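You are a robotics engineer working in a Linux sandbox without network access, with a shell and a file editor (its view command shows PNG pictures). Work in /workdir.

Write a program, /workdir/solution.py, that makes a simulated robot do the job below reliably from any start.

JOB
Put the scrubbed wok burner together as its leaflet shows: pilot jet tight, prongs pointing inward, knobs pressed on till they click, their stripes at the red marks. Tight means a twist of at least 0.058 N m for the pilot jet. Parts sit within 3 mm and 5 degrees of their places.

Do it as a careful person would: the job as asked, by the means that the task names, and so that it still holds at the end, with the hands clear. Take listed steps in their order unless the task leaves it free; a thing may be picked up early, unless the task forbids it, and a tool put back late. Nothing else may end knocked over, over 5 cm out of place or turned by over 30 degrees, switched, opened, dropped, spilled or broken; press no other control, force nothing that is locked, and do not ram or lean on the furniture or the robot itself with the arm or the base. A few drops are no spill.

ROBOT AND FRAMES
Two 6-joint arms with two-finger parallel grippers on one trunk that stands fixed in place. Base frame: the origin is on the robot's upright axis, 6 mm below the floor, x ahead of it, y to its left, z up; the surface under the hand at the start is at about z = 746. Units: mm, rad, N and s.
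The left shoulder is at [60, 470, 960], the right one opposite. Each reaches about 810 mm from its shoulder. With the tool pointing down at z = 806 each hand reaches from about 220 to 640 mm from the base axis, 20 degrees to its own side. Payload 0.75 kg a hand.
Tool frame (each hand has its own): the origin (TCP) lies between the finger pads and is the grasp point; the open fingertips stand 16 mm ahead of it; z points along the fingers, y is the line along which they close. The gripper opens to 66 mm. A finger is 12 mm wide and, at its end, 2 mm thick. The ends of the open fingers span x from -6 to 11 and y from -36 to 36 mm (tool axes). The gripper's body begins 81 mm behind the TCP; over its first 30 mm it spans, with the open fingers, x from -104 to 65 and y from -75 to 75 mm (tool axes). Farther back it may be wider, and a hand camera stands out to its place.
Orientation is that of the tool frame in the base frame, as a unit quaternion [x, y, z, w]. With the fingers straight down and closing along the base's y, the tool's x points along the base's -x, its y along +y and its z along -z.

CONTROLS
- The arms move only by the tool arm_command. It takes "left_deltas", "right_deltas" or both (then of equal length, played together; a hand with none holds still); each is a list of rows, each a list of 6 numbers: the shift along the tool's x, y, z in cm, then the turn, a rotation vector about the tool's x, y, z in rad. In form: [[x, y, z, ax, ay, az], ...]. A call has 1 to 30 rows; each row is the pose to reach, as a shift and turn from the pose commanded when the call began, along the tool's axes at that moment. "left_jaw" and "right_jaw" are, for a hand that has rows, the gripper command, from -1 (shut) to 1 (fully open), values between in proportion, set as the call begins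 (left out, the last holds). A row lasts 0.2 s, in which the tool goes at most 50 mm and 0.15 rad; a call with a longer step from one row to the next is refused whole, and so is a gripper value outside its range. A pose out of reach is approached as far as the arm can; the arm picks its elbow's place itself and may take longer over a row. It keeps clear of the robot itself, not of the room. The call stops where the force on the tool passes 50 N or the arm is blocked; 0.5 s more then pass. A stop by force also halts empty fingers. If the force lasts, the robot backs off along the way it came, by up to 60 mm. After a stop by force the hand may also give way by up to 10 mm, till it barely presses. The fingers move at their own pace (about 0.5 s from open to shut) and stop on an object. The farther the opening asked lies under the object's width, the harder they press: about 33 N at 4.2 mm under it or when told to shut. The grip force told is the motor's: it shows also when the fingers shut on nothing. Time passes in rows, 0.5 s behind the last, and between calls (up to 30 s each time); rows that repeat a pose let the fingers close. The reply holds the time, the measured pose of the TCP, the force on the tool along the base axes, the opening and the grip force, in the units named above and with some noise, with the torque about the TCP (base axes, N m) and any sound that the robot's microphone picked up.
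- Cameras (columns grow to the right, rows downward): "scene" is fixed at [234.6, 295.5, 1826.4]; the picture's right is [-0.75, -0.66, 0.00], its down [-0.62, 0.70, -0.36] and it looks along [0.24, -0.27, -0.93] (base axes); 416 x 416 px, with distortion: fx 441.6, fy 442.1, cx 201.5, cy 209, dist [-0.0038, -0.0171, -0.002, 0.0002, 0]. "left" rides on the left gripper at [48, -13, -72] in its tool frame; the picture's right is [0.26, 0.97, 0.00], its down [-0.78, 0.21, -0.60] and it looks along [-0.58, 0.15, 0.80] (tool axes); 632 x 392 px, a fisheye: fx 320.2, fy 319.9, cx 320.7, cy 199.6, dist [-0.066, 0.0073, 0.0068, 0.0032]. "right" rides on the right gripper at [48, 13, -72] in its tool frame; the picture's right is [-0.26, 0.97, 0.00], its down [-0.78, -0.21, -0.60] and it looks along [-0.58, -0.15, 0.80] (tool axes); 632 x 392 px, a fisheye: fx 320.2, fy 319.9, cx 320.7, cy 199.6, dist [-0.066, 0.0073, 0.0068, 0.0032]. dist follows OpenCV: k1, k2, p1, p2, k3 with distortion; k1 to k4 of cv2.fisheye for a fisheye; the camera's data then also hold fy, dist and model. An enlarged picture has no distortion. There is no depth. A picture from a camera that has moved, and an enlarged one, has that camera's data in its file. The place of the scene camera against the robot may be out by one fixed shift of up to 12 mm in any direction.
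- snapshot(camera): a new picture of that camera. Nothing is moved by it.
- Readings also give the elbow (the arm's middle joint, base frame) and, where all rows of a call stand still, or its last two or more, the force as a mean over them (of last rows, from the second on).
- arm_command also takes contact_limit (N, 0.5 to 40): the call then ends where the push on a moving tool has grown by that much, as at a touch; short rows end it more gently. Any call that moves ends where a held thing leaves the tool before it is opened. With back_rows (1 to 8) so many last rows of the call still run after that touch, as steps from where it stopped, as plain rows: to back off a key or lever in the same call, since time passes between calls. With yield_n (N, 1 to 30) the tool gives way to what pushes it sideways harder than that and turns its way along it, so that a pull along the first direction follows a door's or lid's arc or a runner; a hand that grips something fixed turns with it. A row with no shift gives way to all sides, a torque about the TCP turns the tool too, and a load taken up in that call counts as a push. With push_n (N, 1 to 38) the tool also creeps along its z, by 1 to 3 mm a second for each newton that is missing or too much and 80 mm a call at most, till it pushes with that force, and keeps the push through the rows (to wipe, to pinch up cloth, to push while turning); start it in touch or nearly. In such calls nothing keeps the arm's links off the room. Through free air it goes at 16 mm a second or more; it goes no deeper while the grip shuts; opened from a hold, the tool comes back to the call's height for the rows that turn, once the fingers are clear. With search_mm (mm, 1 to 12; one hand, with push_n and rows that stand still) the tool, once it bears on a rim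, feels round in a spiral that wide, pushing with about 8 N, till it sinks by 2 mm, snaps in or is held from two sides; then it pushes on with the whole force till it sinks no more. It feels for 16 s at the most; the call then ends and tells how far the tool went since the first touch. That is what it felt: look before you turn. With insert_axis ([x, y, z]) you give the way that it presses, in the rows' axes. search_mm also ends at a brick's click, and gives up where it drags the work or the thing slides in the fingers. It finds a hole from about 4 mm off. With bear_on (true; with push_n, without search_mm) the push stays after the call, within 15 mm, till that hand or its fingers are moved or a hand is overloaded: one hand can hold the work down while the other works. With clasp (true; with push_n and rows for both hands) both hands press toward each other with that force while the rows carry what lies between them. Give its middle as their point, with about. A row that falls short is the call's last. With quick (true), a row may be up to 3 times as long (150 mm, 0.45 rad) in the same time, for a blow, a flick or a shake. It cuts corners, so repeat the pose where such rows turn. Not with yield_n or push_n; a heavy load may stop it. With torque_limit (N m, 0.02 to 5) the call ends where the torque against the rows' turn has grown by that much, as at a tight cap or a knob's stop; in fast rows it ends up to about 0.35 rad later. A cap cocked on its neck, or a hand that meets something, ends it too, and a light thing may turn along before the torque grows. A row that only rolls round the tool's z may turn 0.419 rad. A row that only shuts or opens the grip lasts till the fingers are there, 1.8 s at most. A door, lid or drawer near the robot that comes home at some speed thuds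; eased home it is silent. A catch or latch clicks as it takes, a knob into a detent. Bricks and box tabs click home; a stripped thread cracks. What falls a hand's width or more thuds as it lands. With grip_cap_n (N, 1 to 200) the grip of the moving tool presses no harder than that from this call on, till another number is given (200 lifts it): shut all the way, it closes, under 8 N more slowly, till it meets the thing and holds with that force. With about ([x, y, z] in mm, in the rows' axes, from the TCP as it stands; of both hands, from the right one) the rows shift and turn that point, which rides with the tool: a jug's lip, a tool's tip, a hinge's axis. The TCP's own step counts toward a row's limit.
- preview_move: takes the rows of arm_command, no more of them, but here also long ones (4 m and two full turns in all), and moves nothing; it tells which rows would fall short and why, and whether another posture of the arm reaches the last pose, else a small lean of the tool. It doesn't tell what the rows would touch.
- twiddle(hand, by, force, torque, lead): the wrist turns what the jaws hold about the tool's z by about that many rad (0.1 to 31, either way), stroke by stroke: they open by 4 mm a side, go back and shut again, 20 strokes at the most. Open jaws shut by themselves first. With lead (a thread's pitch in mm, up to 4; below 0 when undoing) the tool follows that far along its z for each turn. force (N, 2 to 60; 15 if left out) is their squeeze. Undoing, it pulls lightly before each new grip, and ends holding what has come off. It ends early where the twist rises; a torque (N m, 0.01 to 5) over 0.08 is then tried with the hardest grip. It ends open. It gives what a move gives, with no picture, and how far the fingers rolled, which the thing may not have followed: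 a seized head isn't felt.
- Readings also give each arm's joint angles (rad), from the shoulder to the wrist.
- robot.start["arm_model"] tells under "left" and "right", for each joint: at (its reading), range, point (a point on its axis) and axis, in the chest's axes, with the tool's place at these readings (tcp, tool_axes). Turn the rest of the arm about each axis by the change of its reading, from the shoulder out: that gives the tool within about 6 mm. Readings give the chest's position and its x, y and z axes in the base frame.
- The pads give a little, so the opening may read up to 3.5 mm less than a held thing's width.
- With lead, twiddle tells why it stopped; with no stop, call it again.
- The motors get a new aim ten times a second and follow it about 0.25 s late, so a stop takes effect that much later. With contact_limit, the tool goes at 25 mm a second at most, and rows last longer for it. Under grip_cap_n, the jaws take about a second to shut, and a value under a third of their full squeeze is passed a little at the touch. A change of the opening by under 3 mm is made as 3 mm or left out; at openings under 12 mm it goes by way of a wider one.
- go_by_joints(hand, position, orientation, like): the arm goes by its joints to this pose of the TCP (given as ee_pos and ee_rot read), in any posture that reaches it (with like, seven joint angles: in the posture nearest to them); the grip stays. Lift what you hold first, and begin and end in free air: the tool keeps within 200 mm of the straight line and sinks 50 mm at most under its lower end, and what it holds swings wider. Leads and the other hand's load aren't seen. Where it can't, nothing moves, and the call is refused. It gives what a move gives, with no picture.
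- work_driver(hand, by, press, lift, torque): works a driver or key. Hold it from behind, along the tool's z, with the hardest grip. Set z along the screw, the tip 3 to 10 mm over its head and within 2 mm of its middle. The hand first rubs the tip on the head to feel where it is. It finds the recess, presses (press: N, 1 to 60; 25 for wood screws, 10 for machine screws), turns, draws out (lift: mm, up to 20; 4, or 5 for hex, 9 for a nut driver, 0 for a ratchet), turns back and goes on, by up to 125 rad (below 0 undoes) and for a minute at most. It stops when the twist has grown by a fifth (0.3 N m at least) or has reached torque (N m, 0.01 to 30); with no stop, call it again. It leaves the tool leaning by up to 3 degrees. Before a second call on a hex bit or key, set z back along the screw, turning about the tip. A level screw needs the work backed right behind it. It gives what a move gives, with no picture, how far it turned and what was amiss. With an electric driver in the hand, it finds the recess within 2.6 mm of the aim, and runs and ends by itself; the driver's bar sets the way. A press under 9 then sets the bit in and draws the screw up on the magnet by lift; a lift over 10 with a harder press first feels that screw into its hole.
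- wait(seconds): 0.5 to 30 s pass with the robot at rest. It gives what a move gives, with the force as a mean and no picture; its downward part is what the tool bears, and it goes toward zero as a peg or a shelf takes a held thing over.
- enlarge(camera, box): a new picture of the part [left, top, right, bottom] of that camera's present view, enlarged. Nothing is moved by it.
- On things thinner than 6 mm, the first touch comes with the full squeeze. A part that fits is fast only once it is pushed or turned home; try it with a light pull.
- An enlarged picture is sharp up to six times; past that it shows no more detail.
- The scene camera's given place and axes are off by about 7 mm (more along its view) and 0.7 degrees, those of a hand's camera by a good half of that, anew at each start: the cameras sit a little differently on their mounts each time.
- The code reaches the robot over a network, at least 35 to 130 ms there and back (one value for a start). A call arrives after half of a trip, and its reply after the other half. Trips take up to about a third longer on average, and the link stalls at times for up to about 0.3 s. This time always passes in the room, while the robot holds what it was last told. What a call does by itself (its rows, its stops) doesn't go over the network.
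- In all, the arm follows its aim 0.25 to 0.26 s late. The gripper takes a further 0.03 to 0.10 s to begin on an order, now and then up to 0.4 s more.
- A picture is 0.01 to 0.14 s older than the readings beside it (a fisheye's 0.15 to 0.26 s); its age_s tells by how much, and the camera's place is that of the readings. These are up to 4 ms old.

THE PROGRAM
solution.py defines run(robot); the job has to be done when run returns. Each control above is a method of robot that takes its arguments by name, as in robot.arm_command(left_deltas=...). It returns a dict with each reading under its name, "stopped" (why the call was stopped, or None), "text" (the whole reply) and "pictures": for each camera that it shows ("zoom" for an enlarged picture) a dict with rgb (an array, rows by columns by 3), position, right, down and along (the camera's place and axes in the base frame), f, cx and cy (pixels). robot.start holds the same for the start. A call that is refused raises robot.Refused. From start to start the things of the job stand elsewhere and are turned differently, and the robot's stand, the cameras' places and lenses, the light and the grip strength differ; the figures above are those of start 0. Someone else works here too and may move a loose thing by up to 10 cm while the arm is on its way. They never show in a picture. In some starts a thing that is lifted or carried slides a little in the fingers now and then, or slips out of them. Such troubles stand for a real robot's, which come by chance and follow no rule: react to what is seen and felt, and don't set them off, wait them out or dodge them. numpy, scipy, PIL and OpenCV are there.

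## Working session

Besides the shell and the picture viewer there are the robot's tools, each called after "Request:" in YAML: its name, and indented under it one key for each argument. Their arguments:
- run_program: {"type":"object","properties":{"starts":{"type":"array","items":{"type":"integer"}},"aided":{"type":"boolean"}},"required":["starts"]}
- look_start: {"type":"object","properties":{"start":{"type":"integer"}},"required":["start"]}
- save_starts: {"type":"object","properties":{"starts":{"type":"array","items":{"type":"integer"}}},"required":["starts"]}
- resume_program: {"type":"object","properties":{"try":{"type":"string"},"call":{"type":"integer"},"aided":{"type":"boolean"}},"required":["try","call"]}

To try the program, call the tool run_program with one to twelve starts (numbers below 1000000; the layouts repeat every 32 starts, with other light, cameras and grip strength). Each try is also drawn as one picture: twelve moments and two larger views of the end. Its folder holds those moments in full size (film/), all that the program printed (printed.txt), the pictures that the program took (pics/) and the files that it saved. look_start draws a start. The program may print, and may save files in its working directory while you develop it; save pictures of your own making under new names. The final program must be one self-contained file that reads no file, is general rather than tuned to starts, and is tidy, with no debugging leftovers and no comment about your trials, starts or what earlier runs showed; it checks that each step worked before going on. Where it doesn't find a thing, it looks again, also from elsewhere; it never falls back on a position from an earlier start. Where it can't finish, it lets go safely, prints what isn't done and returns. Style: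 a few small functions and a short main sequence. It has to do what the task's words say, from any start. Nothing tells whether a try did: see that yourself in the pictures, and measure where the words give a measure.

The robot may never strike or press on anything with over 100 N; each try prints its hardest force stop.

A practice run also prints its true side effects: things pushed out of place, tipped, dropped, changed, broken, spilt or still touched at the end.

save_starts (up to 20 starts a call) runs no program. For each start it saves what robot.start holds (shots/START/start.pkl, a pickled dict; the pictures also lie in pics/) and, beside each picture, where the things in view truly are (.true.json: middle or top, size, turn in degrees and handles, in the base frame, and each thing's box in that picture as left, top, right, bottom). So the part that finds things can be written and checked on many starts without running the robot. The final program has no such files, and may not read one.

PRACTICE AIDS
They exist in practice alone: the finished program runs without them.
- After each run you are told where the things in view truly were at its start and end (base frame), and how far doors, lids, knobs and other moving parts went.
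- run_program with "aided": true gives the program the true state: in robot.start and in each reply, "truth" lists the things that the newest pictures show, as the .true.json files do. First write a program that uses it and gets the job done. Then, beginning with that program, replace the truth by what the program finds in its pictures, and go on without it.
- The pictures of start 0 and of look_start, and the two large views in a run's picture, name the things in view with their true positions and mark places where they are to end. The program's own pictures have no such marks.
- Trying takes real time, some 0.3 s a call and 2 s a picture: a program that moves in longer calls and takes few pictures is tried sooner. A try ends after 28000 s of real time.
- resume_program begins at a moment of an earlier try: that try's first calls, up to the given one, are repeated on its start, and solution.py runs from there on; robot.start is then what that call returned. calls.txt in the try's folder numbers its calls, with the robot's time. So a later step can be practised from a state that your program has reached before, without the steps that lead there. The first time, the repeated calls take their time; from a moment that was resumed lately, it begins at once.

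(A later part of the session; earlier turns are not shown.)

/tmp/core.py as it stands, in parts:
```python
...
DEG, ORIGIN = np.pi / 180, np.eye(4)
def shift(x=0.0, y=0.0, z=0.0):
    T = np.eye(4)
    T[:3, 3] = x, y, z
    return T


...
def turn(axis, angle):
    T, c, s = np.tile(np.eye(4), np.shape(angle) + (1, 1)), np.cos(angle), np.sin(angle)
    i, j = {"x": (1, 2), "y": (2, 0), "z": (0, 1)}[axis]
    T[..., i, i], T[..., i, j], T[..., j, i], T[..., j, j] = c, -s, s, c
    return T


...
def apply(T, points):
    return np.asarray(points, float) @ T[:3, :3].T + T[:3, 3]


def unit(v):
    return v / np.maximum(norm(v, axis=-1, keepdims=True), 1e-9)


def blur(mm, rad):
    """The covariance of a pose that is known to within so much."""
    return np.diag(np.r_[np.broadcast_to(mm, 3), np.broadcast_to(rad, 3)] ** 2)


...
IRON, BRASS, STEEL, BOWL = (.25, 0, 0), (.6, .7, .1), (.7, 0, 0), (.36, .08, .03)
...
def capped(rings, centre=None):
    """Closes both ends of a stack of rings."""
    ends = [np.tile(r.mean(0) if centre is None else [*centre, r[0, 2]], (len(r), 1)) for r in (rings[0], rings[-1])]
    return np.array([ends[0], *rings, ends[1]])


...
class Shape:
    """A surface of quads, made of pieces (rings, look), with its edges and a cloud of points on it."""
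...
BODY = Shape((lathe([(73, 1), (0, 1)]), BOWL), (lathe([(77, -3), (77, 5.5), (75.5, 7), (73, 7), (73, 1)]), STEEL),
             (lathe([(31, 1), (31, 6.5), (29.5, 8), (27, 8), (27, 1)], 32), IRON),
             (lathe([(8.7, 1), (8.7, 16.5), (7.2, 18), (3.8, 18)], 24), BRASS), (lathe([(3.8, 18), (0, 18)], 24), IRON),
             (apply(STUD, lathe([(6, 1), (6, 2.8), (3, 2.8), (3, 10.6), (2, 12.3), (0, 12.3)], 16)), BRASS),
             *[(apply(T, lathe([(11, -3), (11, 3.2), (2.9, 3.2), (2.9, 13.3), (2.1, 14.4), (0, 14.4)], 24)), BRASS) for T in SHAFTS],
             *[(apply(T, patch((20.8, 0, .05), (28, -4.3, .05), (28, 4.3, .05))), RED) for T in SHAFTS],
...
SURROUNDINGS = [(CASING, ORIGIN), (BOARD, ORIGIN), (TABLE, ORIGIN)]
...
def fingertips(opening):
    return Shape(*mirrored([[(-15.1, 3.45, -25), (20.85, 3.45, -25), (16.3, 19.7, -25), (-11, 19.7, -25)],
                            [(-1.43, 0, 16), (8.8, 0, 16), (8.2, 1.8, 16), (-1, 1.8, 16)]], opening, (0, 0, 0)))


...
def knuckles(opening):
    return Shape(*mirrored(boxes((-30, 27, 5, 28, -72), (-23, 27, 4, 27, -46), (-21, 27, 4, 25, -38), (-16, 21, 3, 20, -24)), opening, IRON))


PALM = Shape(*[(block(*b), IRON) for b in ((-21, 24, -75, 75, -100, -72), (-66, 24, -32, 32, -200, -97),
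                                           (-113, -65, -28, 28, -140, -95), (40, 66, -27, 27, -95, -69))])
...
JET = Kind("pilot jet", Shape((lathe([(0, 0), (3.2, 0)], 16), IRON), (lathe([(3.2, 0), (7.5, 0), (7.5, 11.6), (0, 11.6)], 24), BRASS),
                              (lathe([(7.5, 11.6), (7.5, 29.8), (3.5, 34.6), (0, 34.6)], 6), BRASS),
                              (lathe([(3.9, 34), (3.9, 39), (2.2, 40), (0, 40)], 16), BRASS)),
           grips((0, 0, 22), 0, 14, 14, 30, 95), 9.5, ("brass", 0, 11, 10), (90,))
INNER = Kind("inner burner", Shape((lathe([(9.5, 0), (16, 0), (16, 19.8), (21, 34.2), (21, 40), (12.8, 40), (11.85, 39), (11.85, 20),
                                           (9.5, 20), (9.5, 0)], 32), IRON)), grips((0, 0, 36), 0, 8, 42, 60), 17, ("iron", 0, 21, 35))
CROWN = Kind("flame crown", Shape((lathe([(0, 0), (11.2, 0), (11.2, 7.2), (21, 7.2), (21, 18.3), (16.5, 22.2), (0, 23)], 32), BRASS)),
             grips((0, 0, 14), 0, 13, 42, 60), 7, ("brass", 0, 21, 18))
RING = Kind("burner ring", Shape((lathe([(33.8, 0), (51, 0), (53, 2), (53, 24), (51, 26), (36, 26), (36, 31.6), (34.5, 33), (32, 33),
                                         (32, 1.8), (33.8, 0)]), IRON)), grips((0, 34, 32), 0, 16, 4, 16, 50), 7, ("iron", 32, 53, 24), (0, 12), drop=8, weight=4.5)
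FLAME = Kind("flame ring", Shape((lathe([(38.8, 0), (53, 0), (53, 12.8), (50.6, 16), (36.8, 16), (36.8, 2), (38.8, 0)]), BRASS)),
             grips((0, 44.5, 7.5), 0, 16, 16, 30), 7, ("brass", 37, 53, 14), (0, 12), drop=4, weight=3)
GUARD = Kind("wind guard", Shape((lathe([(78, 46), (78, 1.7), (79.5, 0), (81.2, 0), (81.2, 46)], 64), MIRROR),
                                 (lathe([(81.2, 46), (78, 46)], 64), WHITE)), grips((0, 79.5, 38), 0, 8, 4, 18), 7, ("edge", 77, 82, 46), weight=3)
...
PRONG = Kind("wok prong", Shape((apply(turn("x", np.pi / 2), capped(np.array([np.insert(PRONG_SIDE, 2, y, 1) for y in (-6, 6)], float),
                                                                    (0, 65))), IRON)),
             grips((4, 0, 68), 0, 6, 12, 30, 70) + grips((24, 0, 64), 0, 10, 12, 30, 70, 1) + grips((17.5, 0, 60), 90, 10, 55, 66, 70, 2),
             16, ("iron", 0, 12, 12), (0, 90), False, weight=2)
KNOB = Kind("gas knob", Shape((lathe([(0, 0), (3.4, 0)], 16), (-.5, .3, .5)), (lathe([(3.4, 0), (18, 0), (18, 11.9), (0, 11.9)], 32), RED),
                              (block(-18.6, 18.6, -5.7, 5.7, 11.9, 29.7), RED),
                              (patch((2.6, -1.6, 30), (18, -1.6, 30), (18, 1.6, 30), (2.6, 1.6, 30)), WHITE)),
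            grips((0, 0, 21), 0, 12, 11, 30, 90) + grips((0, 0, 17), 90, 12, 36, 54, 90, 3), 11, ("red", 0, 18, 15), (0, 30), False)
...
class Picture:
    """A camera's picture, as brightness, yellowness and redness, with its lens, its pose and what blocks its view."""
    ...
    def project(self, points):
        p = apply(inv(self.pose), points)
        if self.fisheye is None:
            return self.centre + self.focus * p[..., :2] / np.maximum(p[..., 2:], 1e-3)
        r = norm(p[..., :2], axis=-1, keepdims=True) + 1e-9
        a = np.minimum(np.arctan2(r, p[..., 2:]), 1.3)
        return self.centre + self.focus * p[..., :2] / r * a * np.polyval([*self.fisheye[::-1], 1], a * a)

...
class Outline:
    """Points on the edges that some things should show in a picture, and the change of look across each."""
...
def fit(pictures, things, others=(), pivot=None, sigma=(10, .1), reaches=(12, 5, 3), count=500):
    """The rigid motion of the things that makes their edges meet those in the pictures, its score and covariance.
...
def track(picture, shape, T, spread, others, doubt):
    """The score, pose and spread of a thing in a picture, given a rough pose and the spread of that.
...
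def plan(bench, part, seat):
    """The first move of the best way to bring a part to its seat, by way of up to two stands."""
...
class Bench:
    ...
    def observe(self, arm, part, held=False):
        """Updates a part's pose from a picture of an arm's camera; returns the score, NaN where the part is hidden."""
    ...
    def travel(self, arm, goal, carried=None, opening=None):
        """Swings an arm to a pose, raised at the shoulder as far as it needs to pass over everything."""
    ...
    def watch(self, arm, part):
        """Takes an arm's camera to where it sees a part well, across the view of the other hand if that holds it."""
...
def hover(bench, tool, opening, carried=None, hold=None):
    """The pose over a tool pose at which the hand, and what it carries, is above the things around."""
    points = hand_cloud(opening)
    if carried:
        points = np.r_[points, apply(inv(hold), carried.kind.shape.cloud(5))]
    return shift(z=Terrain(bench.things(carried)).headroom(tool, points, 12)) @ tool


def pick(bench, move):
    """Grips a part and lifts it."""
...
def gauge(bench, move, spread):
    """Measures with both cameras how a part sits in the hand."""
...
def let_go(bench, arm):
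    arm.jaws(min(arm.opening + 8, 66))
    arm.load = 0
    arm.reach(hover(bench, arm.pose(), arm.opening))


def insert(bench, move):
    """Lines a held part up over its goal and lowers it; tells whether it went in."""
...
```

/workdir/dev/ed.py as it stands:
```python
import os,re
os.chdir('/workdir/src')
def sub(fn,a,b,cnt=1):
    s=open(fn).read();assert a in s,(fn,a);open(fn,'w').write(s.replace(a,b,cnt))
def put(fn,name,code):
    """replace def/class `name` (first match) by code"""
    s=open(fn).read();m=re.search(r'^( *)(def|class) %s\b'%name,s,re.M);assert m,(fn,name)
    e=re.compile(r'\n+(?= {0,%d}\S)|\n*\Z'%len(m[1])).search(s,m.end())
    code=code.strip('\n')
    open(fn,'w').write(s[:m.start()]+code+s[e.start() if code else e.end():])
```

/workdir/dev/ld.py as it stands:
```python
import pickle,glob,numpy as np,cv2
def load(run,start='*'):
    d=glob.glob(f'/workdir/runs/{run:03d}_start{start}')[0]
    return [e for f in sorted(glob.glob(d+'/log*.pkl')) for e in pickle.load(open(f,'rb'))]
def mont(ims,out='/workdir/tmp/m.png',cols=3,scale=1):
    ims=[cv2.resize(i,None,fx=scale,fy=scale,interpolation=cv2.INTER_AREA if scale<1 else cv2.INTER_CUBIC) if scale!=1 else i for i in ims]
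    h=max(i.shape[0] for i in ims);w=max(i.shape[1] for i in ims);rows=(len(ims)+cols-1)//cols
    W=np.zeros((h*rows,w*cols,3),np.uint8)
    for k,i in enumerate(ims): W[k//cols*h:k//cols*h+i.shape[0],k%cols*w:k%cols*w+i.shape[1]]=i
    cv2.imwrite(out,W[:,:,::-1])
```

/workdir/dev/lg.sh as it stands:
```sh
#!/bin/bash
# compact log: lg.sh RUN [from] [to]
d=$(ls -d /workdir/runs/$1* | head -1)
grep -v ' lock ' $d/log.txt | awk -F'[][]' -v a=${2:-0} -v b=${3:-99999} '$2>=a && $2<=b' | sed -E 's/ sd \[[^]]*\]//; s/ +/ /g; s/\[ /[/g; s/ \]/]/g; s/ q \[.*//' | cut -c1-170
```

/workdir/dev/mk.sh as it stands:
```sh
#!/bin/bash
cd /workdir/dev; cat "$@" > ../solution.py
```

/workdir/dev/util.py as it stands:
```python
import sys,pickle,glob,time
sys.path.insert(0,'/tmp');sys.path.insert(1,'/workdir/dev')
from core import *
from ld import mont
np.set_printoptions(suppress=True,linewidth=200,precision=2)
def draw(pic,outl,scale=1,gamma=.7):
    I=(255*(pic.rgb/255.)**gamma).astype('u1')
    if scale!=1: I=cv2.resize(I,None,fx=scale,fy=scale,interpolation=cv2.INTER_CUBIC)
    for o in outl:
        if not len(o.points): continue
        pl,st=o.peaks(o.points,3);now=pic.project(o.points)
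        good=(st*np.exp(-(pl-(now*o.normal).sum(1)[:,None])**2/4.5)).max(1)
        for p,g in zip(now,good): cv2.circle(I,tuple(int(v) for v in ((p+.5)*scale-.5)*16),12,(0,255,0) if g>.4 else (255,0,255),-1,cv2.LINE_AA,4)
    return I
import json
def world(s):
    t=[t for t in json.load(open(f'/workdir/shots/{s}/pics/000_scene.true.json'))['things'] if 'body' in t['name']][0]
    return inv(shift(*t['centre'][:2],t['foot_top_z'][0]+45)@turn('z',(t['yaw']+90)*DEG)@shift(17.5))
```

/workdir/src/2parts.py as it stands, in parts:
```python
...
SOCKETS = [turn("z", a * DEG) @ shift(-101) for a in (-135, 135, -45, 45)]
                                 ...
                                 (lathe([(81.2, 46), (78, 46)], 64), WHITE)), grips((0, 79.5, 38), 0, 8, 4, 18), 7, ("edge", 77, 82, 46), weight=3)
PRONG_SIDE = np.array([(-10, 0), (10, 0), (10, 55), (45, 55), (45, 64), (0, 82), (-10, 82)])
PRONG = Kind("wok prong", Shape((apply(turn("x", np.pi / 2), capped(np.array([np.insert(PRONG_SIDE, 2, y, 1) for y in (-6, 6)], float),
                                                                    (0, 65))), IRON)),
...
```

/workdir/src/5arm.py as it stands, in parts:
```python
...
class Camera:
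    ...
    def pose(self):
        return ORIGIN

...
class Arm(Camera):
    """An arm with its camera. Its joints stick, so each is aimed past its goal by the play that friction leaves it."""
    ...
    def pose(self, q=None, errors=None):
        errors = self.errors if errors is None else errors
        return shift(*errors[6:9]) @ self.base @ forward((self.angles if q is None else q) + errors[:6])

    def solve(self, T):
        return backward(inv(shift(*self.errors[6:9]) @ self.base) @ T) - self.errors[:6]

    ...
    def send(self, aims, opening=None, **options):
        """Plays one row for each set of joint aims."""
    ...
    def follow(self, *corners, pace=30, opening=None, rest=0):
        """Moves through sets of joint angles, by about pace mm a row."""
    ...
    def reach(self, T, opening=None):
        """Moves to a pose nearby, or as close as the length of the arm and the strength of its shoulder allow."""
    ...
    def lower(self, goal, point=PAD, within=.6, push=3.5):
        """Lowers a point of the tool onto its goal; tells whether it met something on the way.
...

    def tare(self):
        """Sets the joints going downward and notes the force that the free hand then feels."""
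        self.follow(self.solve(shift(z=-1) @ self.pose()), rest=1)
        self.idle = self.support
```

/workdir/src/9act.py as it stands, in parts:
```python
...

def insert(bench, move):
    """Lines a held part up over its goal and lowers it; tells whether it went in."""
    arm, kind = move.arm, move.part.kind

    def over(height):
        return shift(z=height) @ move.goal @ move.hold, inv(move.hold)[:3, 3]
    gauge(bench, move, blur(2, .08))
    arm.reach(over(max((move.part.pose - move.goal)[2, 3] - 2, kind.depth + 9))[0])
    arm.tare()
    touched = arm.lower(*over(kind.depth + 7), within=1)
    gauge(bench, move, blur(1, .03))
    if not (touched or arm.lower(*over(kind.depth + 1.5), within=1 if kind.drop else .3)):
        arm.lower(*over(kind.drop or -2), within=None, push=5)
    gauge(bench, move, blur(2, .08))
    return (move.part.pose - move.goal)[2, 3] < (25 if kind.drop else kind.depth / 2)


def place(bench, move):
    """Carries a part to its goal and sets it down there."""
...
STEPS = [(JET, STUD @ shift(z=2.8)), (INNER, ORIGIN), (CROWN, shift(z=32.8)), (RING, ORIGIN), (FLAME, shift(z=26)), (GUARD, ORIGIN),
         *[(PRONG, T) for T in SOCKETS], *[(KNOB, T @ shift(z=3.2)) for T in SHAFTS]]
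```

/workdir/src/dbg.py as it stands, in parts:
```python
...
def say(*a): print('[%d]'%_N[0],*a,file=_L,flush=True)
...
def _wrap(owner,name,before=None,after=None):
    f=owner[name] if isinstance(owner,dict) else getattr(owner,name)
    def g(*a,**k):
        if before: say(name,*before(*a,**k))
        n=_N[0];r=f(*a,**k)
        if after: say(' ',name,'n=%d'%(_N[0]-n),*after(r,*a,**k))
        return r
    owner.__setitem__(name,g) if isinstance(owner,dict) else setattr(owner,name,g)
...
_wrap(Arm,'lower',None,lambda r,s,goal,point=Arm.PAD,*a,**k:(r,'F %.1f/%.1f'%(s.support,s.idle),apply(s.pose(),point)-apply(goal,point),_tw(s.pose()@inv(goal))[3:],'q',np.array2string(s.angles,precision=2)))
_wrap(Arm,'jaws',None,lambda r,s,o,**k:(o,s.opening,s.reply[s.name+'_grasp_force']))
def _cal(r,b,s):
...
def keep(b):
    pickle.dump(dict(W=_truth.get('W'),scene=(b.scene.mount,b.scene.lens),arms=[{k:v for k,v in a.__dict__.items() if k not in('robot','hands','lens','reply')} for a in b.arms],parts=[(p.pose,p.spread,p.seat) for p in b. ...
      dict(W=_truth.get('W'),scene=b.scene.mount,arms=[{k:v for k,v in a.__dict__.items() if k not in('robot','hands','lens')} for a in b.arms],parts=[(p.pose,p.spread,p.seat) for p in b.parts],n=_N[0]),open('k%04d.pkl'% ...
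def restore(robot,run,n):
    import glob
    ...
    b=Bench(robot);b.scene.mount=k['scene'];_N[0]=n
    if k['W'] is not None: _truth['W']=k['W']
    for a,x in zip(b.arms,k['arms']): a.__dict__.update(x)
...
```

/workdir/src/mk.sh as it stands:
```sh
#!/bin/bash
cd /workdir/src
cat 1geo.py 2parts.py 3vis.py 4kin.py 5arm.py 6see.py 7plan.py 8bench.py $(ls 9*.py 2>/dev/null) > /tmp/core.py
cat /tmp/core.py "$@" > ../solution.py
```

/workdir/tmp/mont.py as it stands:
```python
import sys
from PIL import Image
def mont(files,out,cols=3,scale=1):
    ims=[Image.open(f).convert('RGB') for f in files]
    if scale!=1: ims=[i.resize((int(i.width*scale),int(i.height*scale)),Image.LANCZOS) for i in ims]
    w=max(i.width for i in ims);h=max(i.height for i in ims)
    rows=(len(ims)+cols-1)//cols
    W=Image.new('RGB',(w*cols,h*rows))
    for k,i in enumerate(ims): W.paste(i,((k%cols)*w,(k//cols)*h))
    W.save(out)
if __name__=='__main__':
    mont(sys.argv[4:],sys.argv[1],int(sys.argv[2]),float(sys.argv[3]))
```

```bash
cd /workdir; dev/lg.sh 023 198 | grep -E 'SEEK|!!|OFF' ; cat > /tmp/v.py <<'E'
import sys;sys.path.insert(0,'/workdir/dev')
from util import *
def tload(run,n):
    d=pickle.load(open(glob.glob('/workdir/runs/%s*'%run)[0]+'/t%04d.pkl'%n,'rb'))
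    P=d['pose'];data=dict(rgb=cv2.imdecode(d['png'],1),position=P[:3,3],right=P[:3,0],down=P[:3,1],along=P[:3,2],f=d['focus'][0],fy=d['focus'][1],cx=d['centre'][0]+.5,cy=d['centre'][1]+.5)
    if d['fisheye'] is not None: data.update(model='fisheye',dist=d['fisheye'])
    p=Picture(data);sh=[s for o in d['op'] for s in (fingertips(round(o)),knuckles(round(o)),PALM)];p.masks=list(zip(sh,d['masks']));return p,d
def crop(p,shape,T,scale,gamma=.5,dots=True,pad=15):
    o=Outline(p,[(shape,T)]);I=draw(p,[o] if dots else [],scale,gamma);px=p.project(apply(T,shape.quads.reshape(-1,3)))
    a,b=np.maximum(px.min(0)-pad,0).astype(int)*scale,(px.max(0)+pad).astype(int)*scale;return I[a[1]:b[1],a[0]:b[0]]
def sheet(L,fn,cols):
    H=max(i.shape[0] for i in L);W=max(i.shape[1] for i in L);L=[np.pad(i,((0,H-i.shape[0]),(0,W-i.shape[1]),(0,0))) for i in L]
    while len(L)%cols: L.append(L[0]*0)
    cv2.imwrite(fn,np.vstack([np.hstack(L[i:i+cols]) for i in range(0,len(L),cols)])[...,::-1])
E
tail -n +3 /tmp/v.py >> dev/util.py; cat > /tmp/v.py <<'E'
import sys;sys.path.insert(0,'/workdir/dev')
from util import *
L=[]
for r,n,s in (('023',98,3),('023',173,3),('020',327,2),('020',450,2)):
    p,d=tload(r,n);L.append(crop(p,PRONG.shape,d['result'][1],s))
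sheet(L,'/tmp/m.png',2)
E
python3 /tmp/v.py
```

```text
[199] OFF (0, 2)
[210] !! None ['the left tool went since the first touch: [-1.7, 1.0, 0.1]']
[210] SEEK [0.6 1.1 18.7] [0. -0.6 -3.1] dt 18.5 6.59 11.5
[212] OFF (0, -2)
[220] !! stopped in row 3 (left hand): it sank and bears again, or is held from two sides; the commanded pose is now the measured one ['the left tool went since the first
[221] OFF (0, 0)
[230] !! None ['the left tool went since the first touch: [-2.9, 2.4, 0.0]']
[230] SEEK [0.4 0.5 18.2] [-0.6 0.4 -0.5] dt 18.5 6.28 11.5
```

View /tmp/m.png

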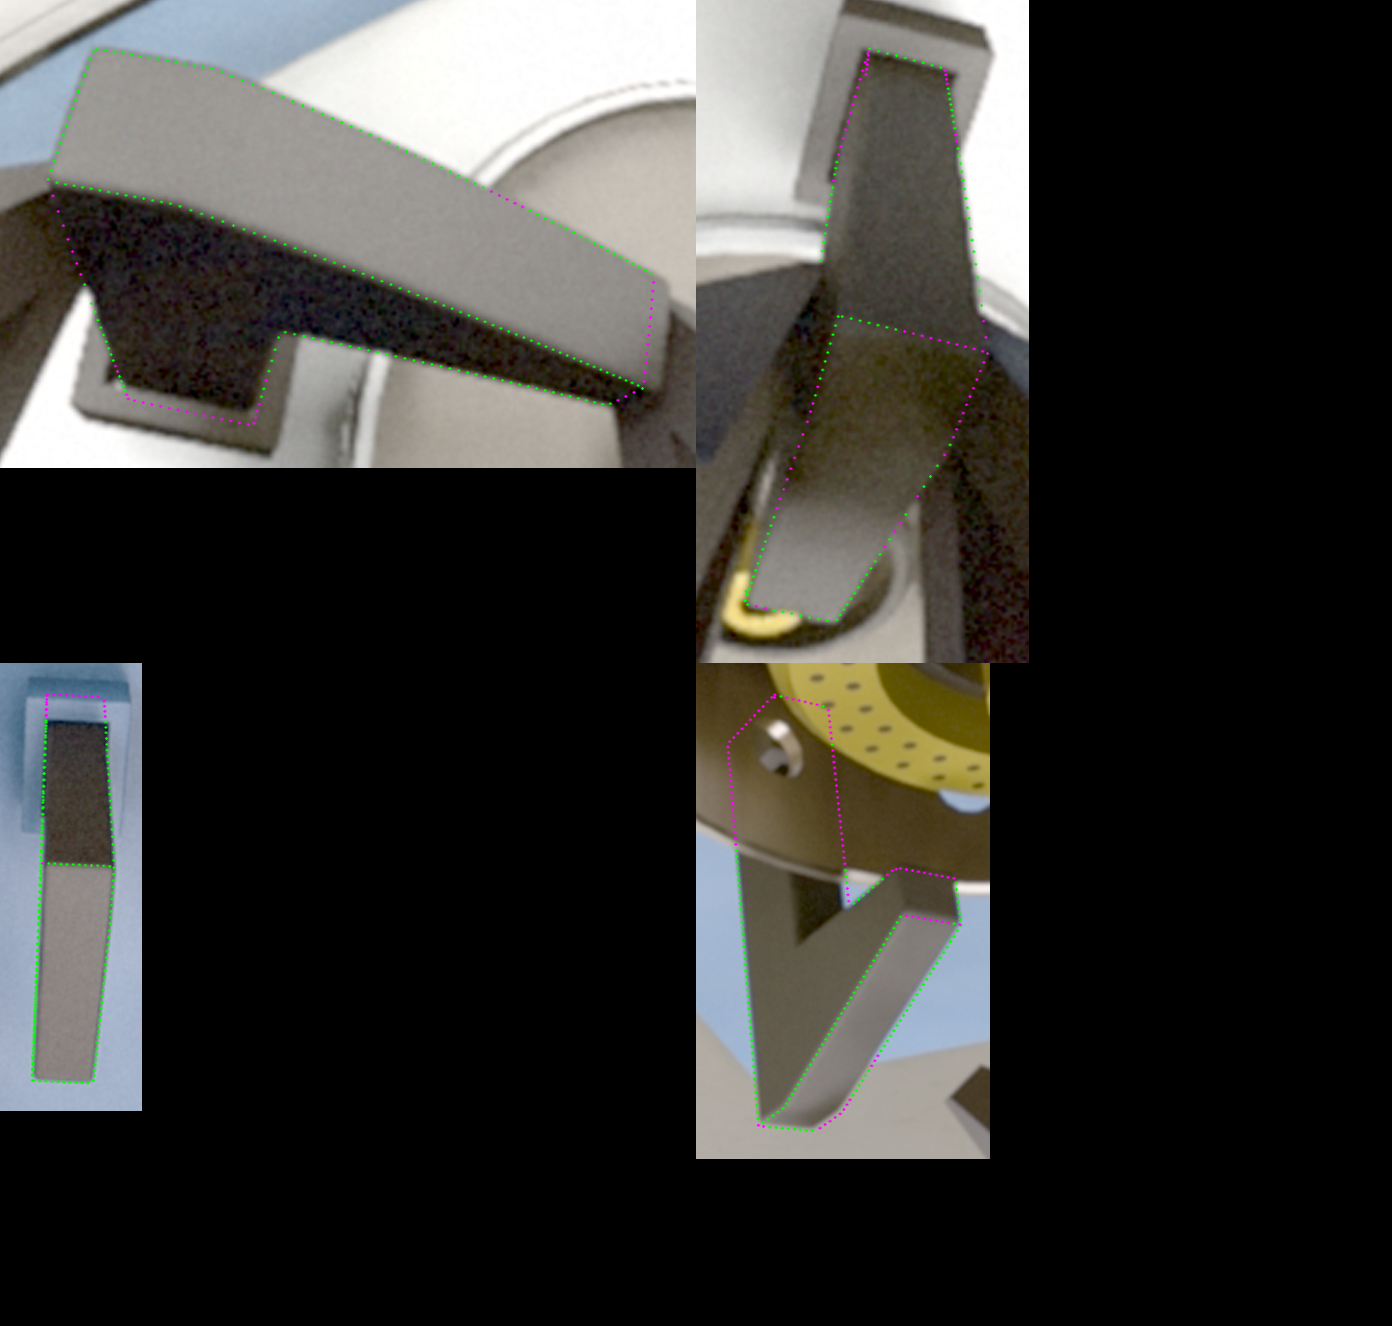

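```bash
cd /workdir
cat > /tmp/v.py <<'E'
import sys;sys.path.insert(0,'/workdir/dev')
from util import *
import re
K={k.name:k for k in (JET,INNER,CROWN,RING,FLAME,GUARD,PRONG,KNOB)}
D=[]
for l in open('/workdir/runs/023_start1/log.txt'):
    m=re.match(r'\[(\d+)\].*track.*truth\[(.*)\]',l)
    if m and int(m[1]) in (73,84,90,98,118,150,160,165,173,175):
        p,d=tload('023',int(m[1]));D.append((p,shift(z=float(m[2].split()[2]))@d['result'][1],[(BODY,ORIGIN),*SURROUNDINGS]+[(K[n].shape,P) for n,P in d['others']]))
def model(h,e):
    S=np.array([(-10+e,e),(10-e,e),(10-e,55+e),(45-e,55+e),(45-e,64-e),(0,82-e),(-10+e,82-e)])
    return Shape((apply(turn("x", np.pi / 2), capped(np.array([np.insert(S, 2, y, 1) for y in (-h, h)], float),(0, 65))), IRON))
for h,e in ((6,0),(5.85,0),(5.7,0),(5.7,.2),(5.55,0),(5.55,.3)):
    sh=model(h,e);r=[]
    for p,T,o in D:
        M,s,c=fit([p],[(sh,T)],o,sigma=(3,.1),reaches=(10,6,4,3,3));r.append((s,(M@T-T)[2,3]))
    r=np.array(r);print(h,e,'%.3f'%r[:,0].mean(),r[:,1].round(1))
E
OMP_NUM_THREADS=1 python3 /tmp/v.py
```

```text
6 0 0.744 [-4.2 -4.2 -4.3 -2.9 -3.8 -0.8 -3.6 -3.4 -3.3 -1.7]
5.85 0 0.699 [-1.4  5.3  5.3  6.   5.8  4.6  2.   4.   1.9  4. ]
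5.7 0 0.699 [-1.4  5.3  5.3  6.   5.8  4.6  2.   4.   1.9  4. ]
5.7 0.2 0.774 [-1.9 -1.1 -1.1  0.2 -0.7 -2.1 -2.1 -1.5 -0.8 -1.4]
5.55 0 0.699 [-1.4  5.3  5.3  6.   5.8  4.6  2.   4.   1.9  4. ]
5.55 0.3 0.775 [-0.9  0.1  0.8  1.5  1.1 -0.1 -1.3 -0.5  1.2 -0.5]
```

```bash
cd /workdir/dev && cat > /tmp/e.py <<'E'
import sys;sys.path.insert(0,'/workdir/dev')
from ed import *
sub('2parts.py',"[(-10, 0), (10, 0), (10, 55), (45, 55), (45, 64), (0, 82), (-10, 82)]","[(-9.7, .3), (9.7, .3), (9.7, 55.3), (44.7, 55.3), (44.7, 63.7), (0, 81.7), (-9.7, 81.7)]")
sub('2parts.py',"for y in (-6, 6)","for y in (-5.6, 5.6)")
put('5arm.py','seek','''
    def feel(self, floor, point, push):
        """Lowers a point of the tool to a height while rocking at the waist; tells whether it got there.

        Where it lands on a rim the yielding arm rubs it outward, so that it scans a patch of some mm for the hole."""
        for _ in range(8):
            self.follow(*[self.solve(shift(z=-k) @ self.pose()) + [swing * .002, 0, 0, 0, 0, 0] for k, swing in enumerate((1, -1, 1, -1, 0), 1)])
            if apply(self.pose(), point)[2] < floor or self.support > self.idle + push:
                break
        return apply(self.pose(), point)[2] < floor
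''')
E
python3 /tmp/e.py; cat > ../src/x6.py <<'E'
def main(robot):
    b=restore(robot,'022_start1',68)
    for seat in (SOCKETS[0],SOCKETS[2]):
        move=min((plan(b,p,seat) for p in b.parts if p.kind is PRONG and p.seat is None),key=lambda m:m.cost)
        arm,part,kind=move.arm,move.part,PRONG
        pick(b,move)
        b.travel(arm,hover(b,move.goal@move.hold,arm.opening,part,move.hold),part)
        u=unit((seat-arm.base)[:2,3]);B=np.array([u,[-u[1],u[0]]])
        f=arm.follow
        def ff(*a,**k):
            f(*a,**k)
            if len(a)>3: p=apply(arm.pose(),inv(move.hold)[:3,3])-seat[:3,3];say('    f',B@p[:2],'z %.1f F %.1f'%(p[2],arm.support-arm.idle))
        arm.follow=ff
        for off in ((-1,0),(-2.5,0),(.5,0),(-1,1.5),(-1,-1.5),(-2,1),(-1,0)):
            def over(h): return shift(*off@B,h)@move.goal@move.hold,inv(move.hold)[:3,3]
            say('OFF',off)
            try:
                arm.reach(over(36)[0]);gauge(b,move,blur(1,.05));arm.tare()
                arm.lower(*over(18.5),within=1.2)
                if arm.feel(11,over(0)[1],6): say('IN')
            except Mishap: pass
        arm.lower(*over(-2),within=None,push=5);let_go(b,arm);part.pose=part.seat=seat;arm.follow=f
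E
cd ../src; ./mk.sh dbg.py x6.py
```

```text
(no output)
```

Request:
resume_program:
  try: "022_start1"
  call: 68
  aided: true

```text
start 1: the program ran to its end; ended at 419 s after 199 calls; force stops 0; side effects: none; picture: runs/024_start1/film.png
truly, at the start (base frame, mm): inner burner middle [506.0, -155.0, 777.0], turned -92.0 degrees; flame crown middle [651.0, -164.0, 769.0], turned 26.0 degrees; burner ring middle [656.0, -299.0, 774.0], turned 84.0 degrees; flame ring middle [512.0, -280.0, 765.0], turned -92.0 degrees; wind guard middle [586.0, 264.0, 780.0], turned 170.0 degrees; wok prong middle [448.0, 347.0, 798.0], turned -92.0 degrees; wok prong middle [446.0, 295.0, 798.0], turned -92.0 degrees; wok prong middle [445.0, 243.0, 798.0], turned -92.0 degrees; wok prong middle [443.0, 191.0, 798.0], turned -92.0 degrees; pilot jet middle [396.0, -173.0, 765.0], turned 48.0 degrees; gas knob middle [405.0, -238.0, 772.0], turned -106.0 degrees; gas knob middle [342.0, -279.0, 760.0], turned 120.0 degrees; wok burner body middle [548.0, 9.0, 789.0], turned -92.0 degrees; burner board middle [555.0, 9.0, 758.0], turned -92.0 degrees
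truly, at the end (base frame, mm): inner burner middle [505.0, -155.0, 777.0], turned -92.0 degrees; flame crown middle [651.0, -164.0, 769.0], turned 26.0 degrees; burner ring middle [656.0, -299.0, 774.0], turned 84.0 degrees; flame ring middle [512.0, -280.0, 765.0], turned -92.0 degrees; wind guard middle [586.0, 264.0, 780.0], turned 170.0 degrees; wok prong middle [448.0, 347.0, 798.0], turned -92.0 degrees; wok prong middle [446.0, 295.0, 798.0], turned -92.0 degrees; wok prong middle [511.0, 67.0, 842.0], turned -137.0 degrees; wok prong middle [627.0, 66.0, 843.0], turned 133.0 degrees; pilot jet middle [394.0, -171.0, 764.0], turned 133.0 degrees; gas knob middle [405.0, -238.0, 772.0], turned -106.0 degrees; gas knob middle [342.0, -279.0, 760.0], turned 120.0 degrees; wok burner body middle [548.0, 9.0, 789.0], turned -92.0 degrees; burner board middle [555.0, 9.0, 758.0], turned -92.0 degrees; wok burner leaflet middle [829.0, 1.0, 878.0], turned -92.0 degrees
real 354 s {'arm_command': 333, 'snapshot': 15}
```

```bash
cd /workdir; dev/lg.sh 024 | sed -E 's/track wok prong//' | head -130
```

```text
[68] pick wok prong left slant 40 up w 55 op 66.0 cost 4.1 last [71.4 71.4 0.] time 97.0 real 1
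[73]  0.92 moved [0.1 0.1 -0.2 -0.7 -0.3 0.] at [-145.6 178.1 -45.3] t0.8 truth[-0.4 -0.4 0.2] t0
[81] lower n=6 False F 1.3/0.0 [-0.1 -0.1 0.6] [0.1 -0.2 -0.2]
[82] jaws n=1 0 54.6 32.9
[84]  0.81 moved [0.3 -0.8 0. -2.5 -0.6 -0.1] at [-145.1 177.1 -17.8] t3.1 truth[-0.8 -1.1 0.7] t2
[88] OFF (-1, 0)
[90]  0.77 moved [-0.2 -0.1 -0. -0.5 -0.4 -0.2] at [71. 72.5 36.9] t0.3 truth[0. 0.6 0.1] t1
[99] lower n=8 False F -1.7/-1.2 [0.6 0.5 -1.8] [0. -0.3 -0.1]
[100] f [1.4 -0.4] z 16.8 F 0.7
[101] f [1.8 0.9] z 14.5 F 2.3
[102] f [2.6 -0.3] z 8.3 F -0.2
[102] IN
[102] OFF (-2.5, 0)
[104]  0.79 moved [0.5 -0.5 0. -2.4 -1.9 0.1] at [69.7 73.2 29.5] t2.2 truth[0.2 -0.3 -0.5] t2
[109] lower n=4 False F -1.3/-0.5 [-1. 0.1 -1.] [-1.1 -1.5 -0.1]
[110] f [-2.3 -0.1] z 15.0 F -0.1
[111] f [-1.3 -0.2] z 11.4 F -0.6
[112] f [-1.6 -0.5] z 4.7 F -0.8
[112] IN
[112] OFF (0.5, 0)
[114]  0.77 moved [0.7 -0.7 0.2 -1.9 -1.9 -0.] at [74.3 71.9 34.3] t2.4 truth[-0.3 0.1 -0.3] t2
[119] lower n=4 False F -1.2/-0.2 [-1. 0.4 -1.9] [-1.1 -1.1 -0.1]
[120] f [0.4 -0.2] z 13.7 F 1.4
[121] f [0.2 -0.4] z 8.6 F -0.4
[121] IN
[121] OFF (-1, 1.5)
[123]  0.77 moved [0. -0.7 0.2 -0.9 -0.1 -0.2] at [72. 73.9 34.2] t0.8 truth[-0.2 0.6 -0.4] t1
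[128] lower n=4 False F -0.1/-0.2 [0.3 0.6 0.4] [-0.5 -0.2 0.2]
[129] f [0.4 2.6] z 16.3 F 1.8
[130] f [2.8 2.7] z 16.4 F 3.6
[131] f [4.4 2.6] z 16.5 F 6.0
[132] f [6.8 2.] z 16.0 F 11.3
[132] OFF (-1, -1.5)
[134]  0.79 moved [-0.2 0.9 0.3 0.8 0.1 0.1] at [63.5 77.6 20.4] t2.6 truth[-0.4 0.7 -0.4] t3
[137] lower n=2 False F -1.6/-0.7 [-0.6 -0. -0.] [0.4 0.6 0.3]
[138] f [1.5 -0.9] z 19.0 F -0.3
[139] f [1.7 -1.] z 15.6 F 2.1
[140] f [1.2 -1.4] z 9.2 F 0.2
[140] IN
[140] OFF (-2, 1)
[142]  0.75 moved [0.3 -1.3 0.3 -1.6 -0.7 -0.1] at [69.5 70. 32.7] t1.6 truth[0.6 0.9 -1.] t2
[148] lower n=5 False F -1.0/-1.5 [-0.8 -0.4 -1.7] [-0.9 -0.4 0.]
[149] f [-1. -0.7] z 14.4 F 1.2
[150] f [-1.1 -1.5] z 9.8 F 0.7
[150] IN
[150] OFF (-1, 0)
[152]  0.75 moved [-0.2 -0.1 -0. -1.5 -1.3 0.1] at [69.6 72.7 29.8] t1.4 truth[0.7 0.5 -0.9] t2
[157] lower n=4 False F -0.9/-1.9 [-0.4 -0.1 -0.2] [-1.1 -1. -0.2]
[158] f [-1.9 -2.1] z 10.3 F -0.3
[158] IN
[163] lower n=5 True F 3.2/-1.9 [-0.7 -1.3 3.] [-1.4 -0.9 -0.1]
[164] jaws n=1 62.6 62.6 0.0
[165] pick wok prong left slant 10 down w 12 op 62.6 cost 0.7 last [-71.4 71.4 -0.] time 292.7 real 200
[169]  0.85 moved [-1. -0.2 -0.6 -0.5 -0.4 -0.4] at [-146.7 230. -45.7] t0.7 truth[0.9 -0. 0.6] t0
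[180] lower n=9 False F 0.9/1.1 [0.5 -0.1 -0.] [0.1 0.2 0.3]
[181] jaws n=1 0 11.5 33.0
[183]  0.81 moved [0.9 0.1 -0. -0.7 -3.5 0.5] at [-145. 229.6 -19.3] t3.4 truth[1.2 -0.3 2.4] t3
[186] OFF (-1, 0)
[188]  0.72 moved [0.5 0.1 0.1 0.1 -0.4 -0.1] at [-71.4 70.9 36.6] t0.4 truth[-0.2 -0. 0.3] t0
[194] lower n=5 False F -1.3/-4.3 [-0.1 -0.7 -0.2] [-0.4 -0.1 0.2]
[195] f [-1.3 -1.4] z 15.7 F 0.4
[196] f [1.3 -1.4] z 15.0 F 2.6
[197] f [0.8 -1.1] z 9.7 F 3.0
[197] IN
[197] OFF (-2.5, 0)
[199]  0.72 moved [0.2 -0. -0. 0.5 -0.1 0.2] at [-73.9 75.3 27.2] t1.0 truth[-0.3 -0.8 0.] t2
[205] lower n=5 False F -2.2/-1.4 [0.1 1.1 -2.2] [0.7 0. -0.2]
[206] f [-1.9 1.1] z 14.2 F 1.4
[207] f [-0.7 0.4] z 12.0 F 0.2
[208] f [-0.7 0.4] z 7.6 F 0.3
[208] IN
[208] OFF (0.5, 0)
[210]  0.70 moved [0.3 -0.4 0.2 -0.8 -0.9 -0.2] at [-72.6 72.3 29.4] t0.1 truth[-0.3 -0.4 0.6] t1
[214] lower n=3 False F -1.3/-0.3 [-0.6 -0.6 -2.4] [-0.7 -0.1 -0.3]
[215] f [0. -1.5] z 14.0 F -0.7
[216] f [1. -0.9] z 8.8 F -0.5
[216] IN
[216] OFF (-1, 1.5)
[218]  0.74 moved [0. 0.2 -0.1 0.1 -0. 0.1] at [-70.4 73.7 39.1] t0.2 truth[-0.5 -0.8 0.8] t1
[224] lower n=5 False F -1.5/-2.7 [-0.3 -0.8 0.1] [-0.3 0. 0.]
[225] f [-0.2 2.1] z 14.4 F 0.3
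[226] f [0.5 1.1] z 12.9 F 1.3
[227] f [-0. 0.4] z 6.9 F 0.7
[227] IN
[227] OFF (-1, -1.5)
[229]  0.70 moved [-0. -0. -0. -0.1 0. -0.2] at [-73. 71.7 32.8] t0.3 truth[-0.1 -0.9 0.2] t1
[241] lower n=11 False F -2.2/-3.6 [-0.4 0.4 -1.6] [0.1 0.1 -0.1]
[242] f [-0.6 -0.2] z 11.6 F 0.8
[243] f [-0.5 -0.2] z 7.7 F 0.4
[243] IN
[243] OFF (-2, 1)
[245]  0.73 moved [0.2 0.1 0. -0.1 -0.4 0.1] at [-72.9 72.9 35.7] t0.2 truth[-0.2 -0.3 0.3] t1
[251] lower n=5 False F -1.7/-1.4 [-0.4 0.8 -2.8] [-0. -0.1 0.2]
[252] f [-1.2 0.4] z 13.0 F 0.2
[253] f [-0.8 -0.3] z 8.3 F -0.1
[253] IN
[253] OFF (-1, 0)
[255]  0.70 moved [0.6 -0.7 0.4 -1.7 -1.6 0.1] at [-71.8 71.7 32.8] t1.9 truth[-0.4 -1. 0.7] t1
[259] lower n=3 False F -1.7/-2.2 [0.7 -0.4 -0.2] [-1.2 -1.2 0.4]
[260] f [-0.5 -0.] z 12.8 F 0.5
[261] f [-0.9 0.2] z 6.6 F -0.1
[261] IN
[265] lower n=4 True F 5.1/-2.2 [1.1 -0.1 1.7] [-1.3 -1.4 0.2]
[266] jaws n=1 19.5 19.5 0.1
```

```bash
cd /workdir/dev
cat > /tmp/e.py <<'E'
import sys;sys.path.insert(0,'/workdir/dev')
from ed import *
put('5arm.py','tare','''
    def tare(self):
        """Sets the joints going downward and notes the force that the free hand then feels, and how it trails its aim."""
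        self.follow(self.solve(shift(z=-1) @ self.pose()), rest=1)
        self.idle, self.trail = self.support, self.aim - self.angles

    def ease(self):
        """Stops pressing."""
        self.send([self.angles + self.trail + (self.aim - self.angles - self.trail) * k for k in (.66, .33, 0)])
''')
put('9act.py','insert','''
def insert(bench, move):
    """Lines a held part up over its goal and lowers it; tells whether it went in."""
    arm, kind = move.arm, move.part.kind
    inward = unit((arm.base - move.goal)[:2, 3])

    def over(height):
        return shift(*.8 * inward, height) @ move.goal @ move.hold, inv(move.hold)[:3, 3]
    if (move.part.pose - move.goal)[2, 3] < kind.depth + 10:
        arm.reach(over(kind.depth + 20)[0])
    gauge(bench, move, blur(1.5, .08))
    arm.tare()
    if not arm.lower(*over(kind.depth + 2.5), within=1.2):
        entered = arm.feel(move.goal[2, 3] + kind.depth - 5, over(0)[1], 4)
    arm.ease()
    gauge(bench, move, blur(1, .05))
    return entered
''')
sub('dbg.py',"_wrap(Arm,'jaws'","_wrap(Arm,'feel',None,lambda r,s,floor,point,*a,**k:(r,'F %.1f'%(s.support-s.idle),apply(s.pose(),point)))\n_wrap(Arm,'jaws'")
E
python3 /tmp/e.py; cat > ../src/x7.py <<'E'
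def main(robot):
    b=restore(robot,'022_start1',68);kind,seat=STEPS[0];part=b.parts[-1]
    for _ in range(3):
        move=plan(b,part,seat);b.watch(move.arm,part);b.observe(move.arm,part);move=plan(b,part,seat);pick(b,move)
        if move.last: break
        place(b,move)
    arm=move.arm
    b.travel(arm,hover(b,move.goal@move.hold,arm.opening,part,move.hold),part);part.pose=arm.pose()@inv(move.hold);keep(b)
    insert(b,move);keep(b)
    b.watch(move.other,part);b.observe(move.other,part);keep(b)
E
cd ../src; ./mk.sh dbg.py x7.py
```

```text
(no output)
```

Request:
resume_program:
  try: "022_start1"
  call: 68
  aided: true

```text
start 1: the program ran to its end; ended at 354 s after 107 calls; force stops 0; side effects: burner pilot is still touched; picture: runs/025_start1/film.png
truly, at the start (base frame, mm): inner burner middle [506.0, -155.0, 777.0], turned -92.0 degrees; flame crown middle [651.0, -164.0, 769.0], turned 26.0 degrees; burner ring middle [656.0, -299.0, 774.0], turned 84.0 degrees; flame ring middle [512.0, -280.0, 765.0], turned -92.0 degrees; wind guard middle [586.0, 264.0, 780.0], turned 170.0 degrees; wok prong middle [448.0, 347.0, 798.0], turned -92.0 degrees; wok prong middle [446.0, 295.0, 798.0], turned -92.0 degrees; wok prong middle [445.0, 243.0, 798.0], turned -92.0 degrees; wok prong middle [443.0, 191.0, 798.0], turned -92.0 degrees; pilot jet middle [396.0, -173.0, 765.0], turned 48.0 degrees; gas knob middle [405.0, -238.0, 772.0], turned -106.0 degrees; gas knob middle [342.0, -279.0, 760.0], turned 120.0 degrees; wok burner body middle [548.0, 9.0, 789.0], turned -92.0 degrees; burner board middle [555.0, 9.0, 758.0], turned -92.0 degrees
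truly, at the end (base frame, mm): inner burner middle [506.0, -155.0, 777.0], turned -92.0 degrees; flame crown middle [651.0, -164.0, 769.0], turned 26.0 degrees; burner ring middle [656.0, -299.0, 774.0], turned 84.0 degrees; flame ring middle [512.0, -280.0, 765.0], turned -92.0 degrees; wind guard middle [586.0, 264.0, 780.0], turned 170.0 degrees; wok prong middle [448.0, 347.0, 798.0], turned -92.0 degrees; wok prong middle [446.0, 295.0, 798.0], turned -92.0 degrees; wok prong middle [445.0, 243.0, 798.0], turned -92.0 degrees; wok prong middle [443.0, 191.0, 798.0], turned -92.0 degrees; pilot jet middle [501.0, 10.0, 828.0], turned -152.0 degrees; gas knob middle [405.0, -238.0, 772.0], turned -106.0 degrees; gas knob middle [342.0, -279.0, 760.0], turned 120.0 degrees; wok burner body middle [548.0, 9.0, 789.0], turned -92.0 degrees; burner board middle [555.0, 9.0, 758.0], turned -92.0 degrees; wok burner leaflet middle [829.0, 1.0, 878.0], turned -92.0 degrees
real 223 s {'arm_command': 193, 'enlarge': 3, 'snapshot': 6}
```

```bash
cd /workdir; dev/lg.sh 025 | head -130; cd runs/025*; python3 ../../tmp/mont.py /tmp/m.png 2 1 $(ls o*.jpg | tail -4)
```

```text
[72] track pilot jet 0.73 moved [1. -0.4 0.2 3. -3.2 1.] at [-176.7 -201.7 -36.3] t91.9 truth[0. -0.1 -0.1] t90
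[72] pick pilot jet right slant 80 down w 14 op 66.0 cost 7.6 stand [-260. -0. -49.5] time 173.6 real 20
[75] track pilot jet 0.90 moved [-1. -0.6 -0.4 -1. -4.6 1.1] at [-177.4 -202.5 -37.5] t89.5 truth[1. 0.5 0.3] t90
[83] lower n=6 False F 1.6/0.4 [-0.3 0.2 -0.8] [-0.1 0.1 0.]
[84] jaws n=1 0 11.8 33.2
[86] track pilot jet 0.88 moved [-0.7 -0.8 -0.6 -6.9 -11. 0.2] at [-177.5 -200.9 -24.9] t87.1 truth[2.2 0.8 -0.1] t90
[86] place pilot jet right slant 77 down w 14 op 11.8 cost 7.6 stand [-260. -0. -49.5] time 194.3 real 38
[131] lower n=40 False F 1.8/1.0 [-1. 2.3 2.9] [0.6 0.2 0.1]
[132] jaws n=1 19.8 19.8 0.0
[134] track pilot jet 0.84 moved [-1. 3.6 -2.6 -19.7 0.7 -0.1] at [-261. 3.6 -52.3] t89.4 truth[0.2 0.2 2.1] t92
[134] placed [4.5 1. 0.7 0.] [-261. 3.6 -52.3]
[142] track pilot jet 0.79 moved [-0.5 0.1 0.7 -0.6 -2.3 0.1] at [-261.5 3.7 -50.8] t91.6 truth[0.7 0.1 1.3] t92
[142] pick pilot jet left slant 60 up w 14 op 66.0 cost 4.8 last [-64. -0. 2.8] time 282.8 real 130
[146] track pilot jet 0.67 moved [0.1 -0.2 -0.1 1.6 -0.6 0.] at [-261.4 3.5 -50.6] t92.2 truth[0.6 0.3 1.4] t92
[154] lower n=6 False F 0.9/1.1 [-0.2 -0.3 0.1] [0.1 0.1 0.4]
[155] jaws n=1 0 13.6 32.8
[157] track pilot jet 0.64 moved [0.1 0.8 0.4 -0.7 -0.1 0.5] at [-261.8 7.9 -37.9] t92.3 truth[-0.2 0. 0.7] t92
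[161] KEPT
[162] track pilot jet 0.61 moved [-0.5 0.7 0.7 -0.3 -1.1 0.5] at [-62.7 0.7 26.8] t1.8 truth[-0.3 -0.5 -0.8] t1
[167] lower n=4 False F 1.0/1.0 [-0.4 -0. 0.1] [0. -0.3 0.1]
[169] feel n=2 True F -0.2 [-63.9 -0. 7.]
[171] track pilot jet 0.57 moved [0.3 0. 0.1 -0.9 -2. 0.2] at [-62.9 -0.3 7.1] t2.8 truth[-0.7 -0.6 -1.] t0
[171] KEPT
[175] track pilot jet 0.69 moved [-0.1 -0.1 -0.5 0.3 1.6 -0.1] at [-63.5 -0.4 6.6] t1.2 truth[-0.6 -0.5 -0.6] t0
[175] KEPT
```

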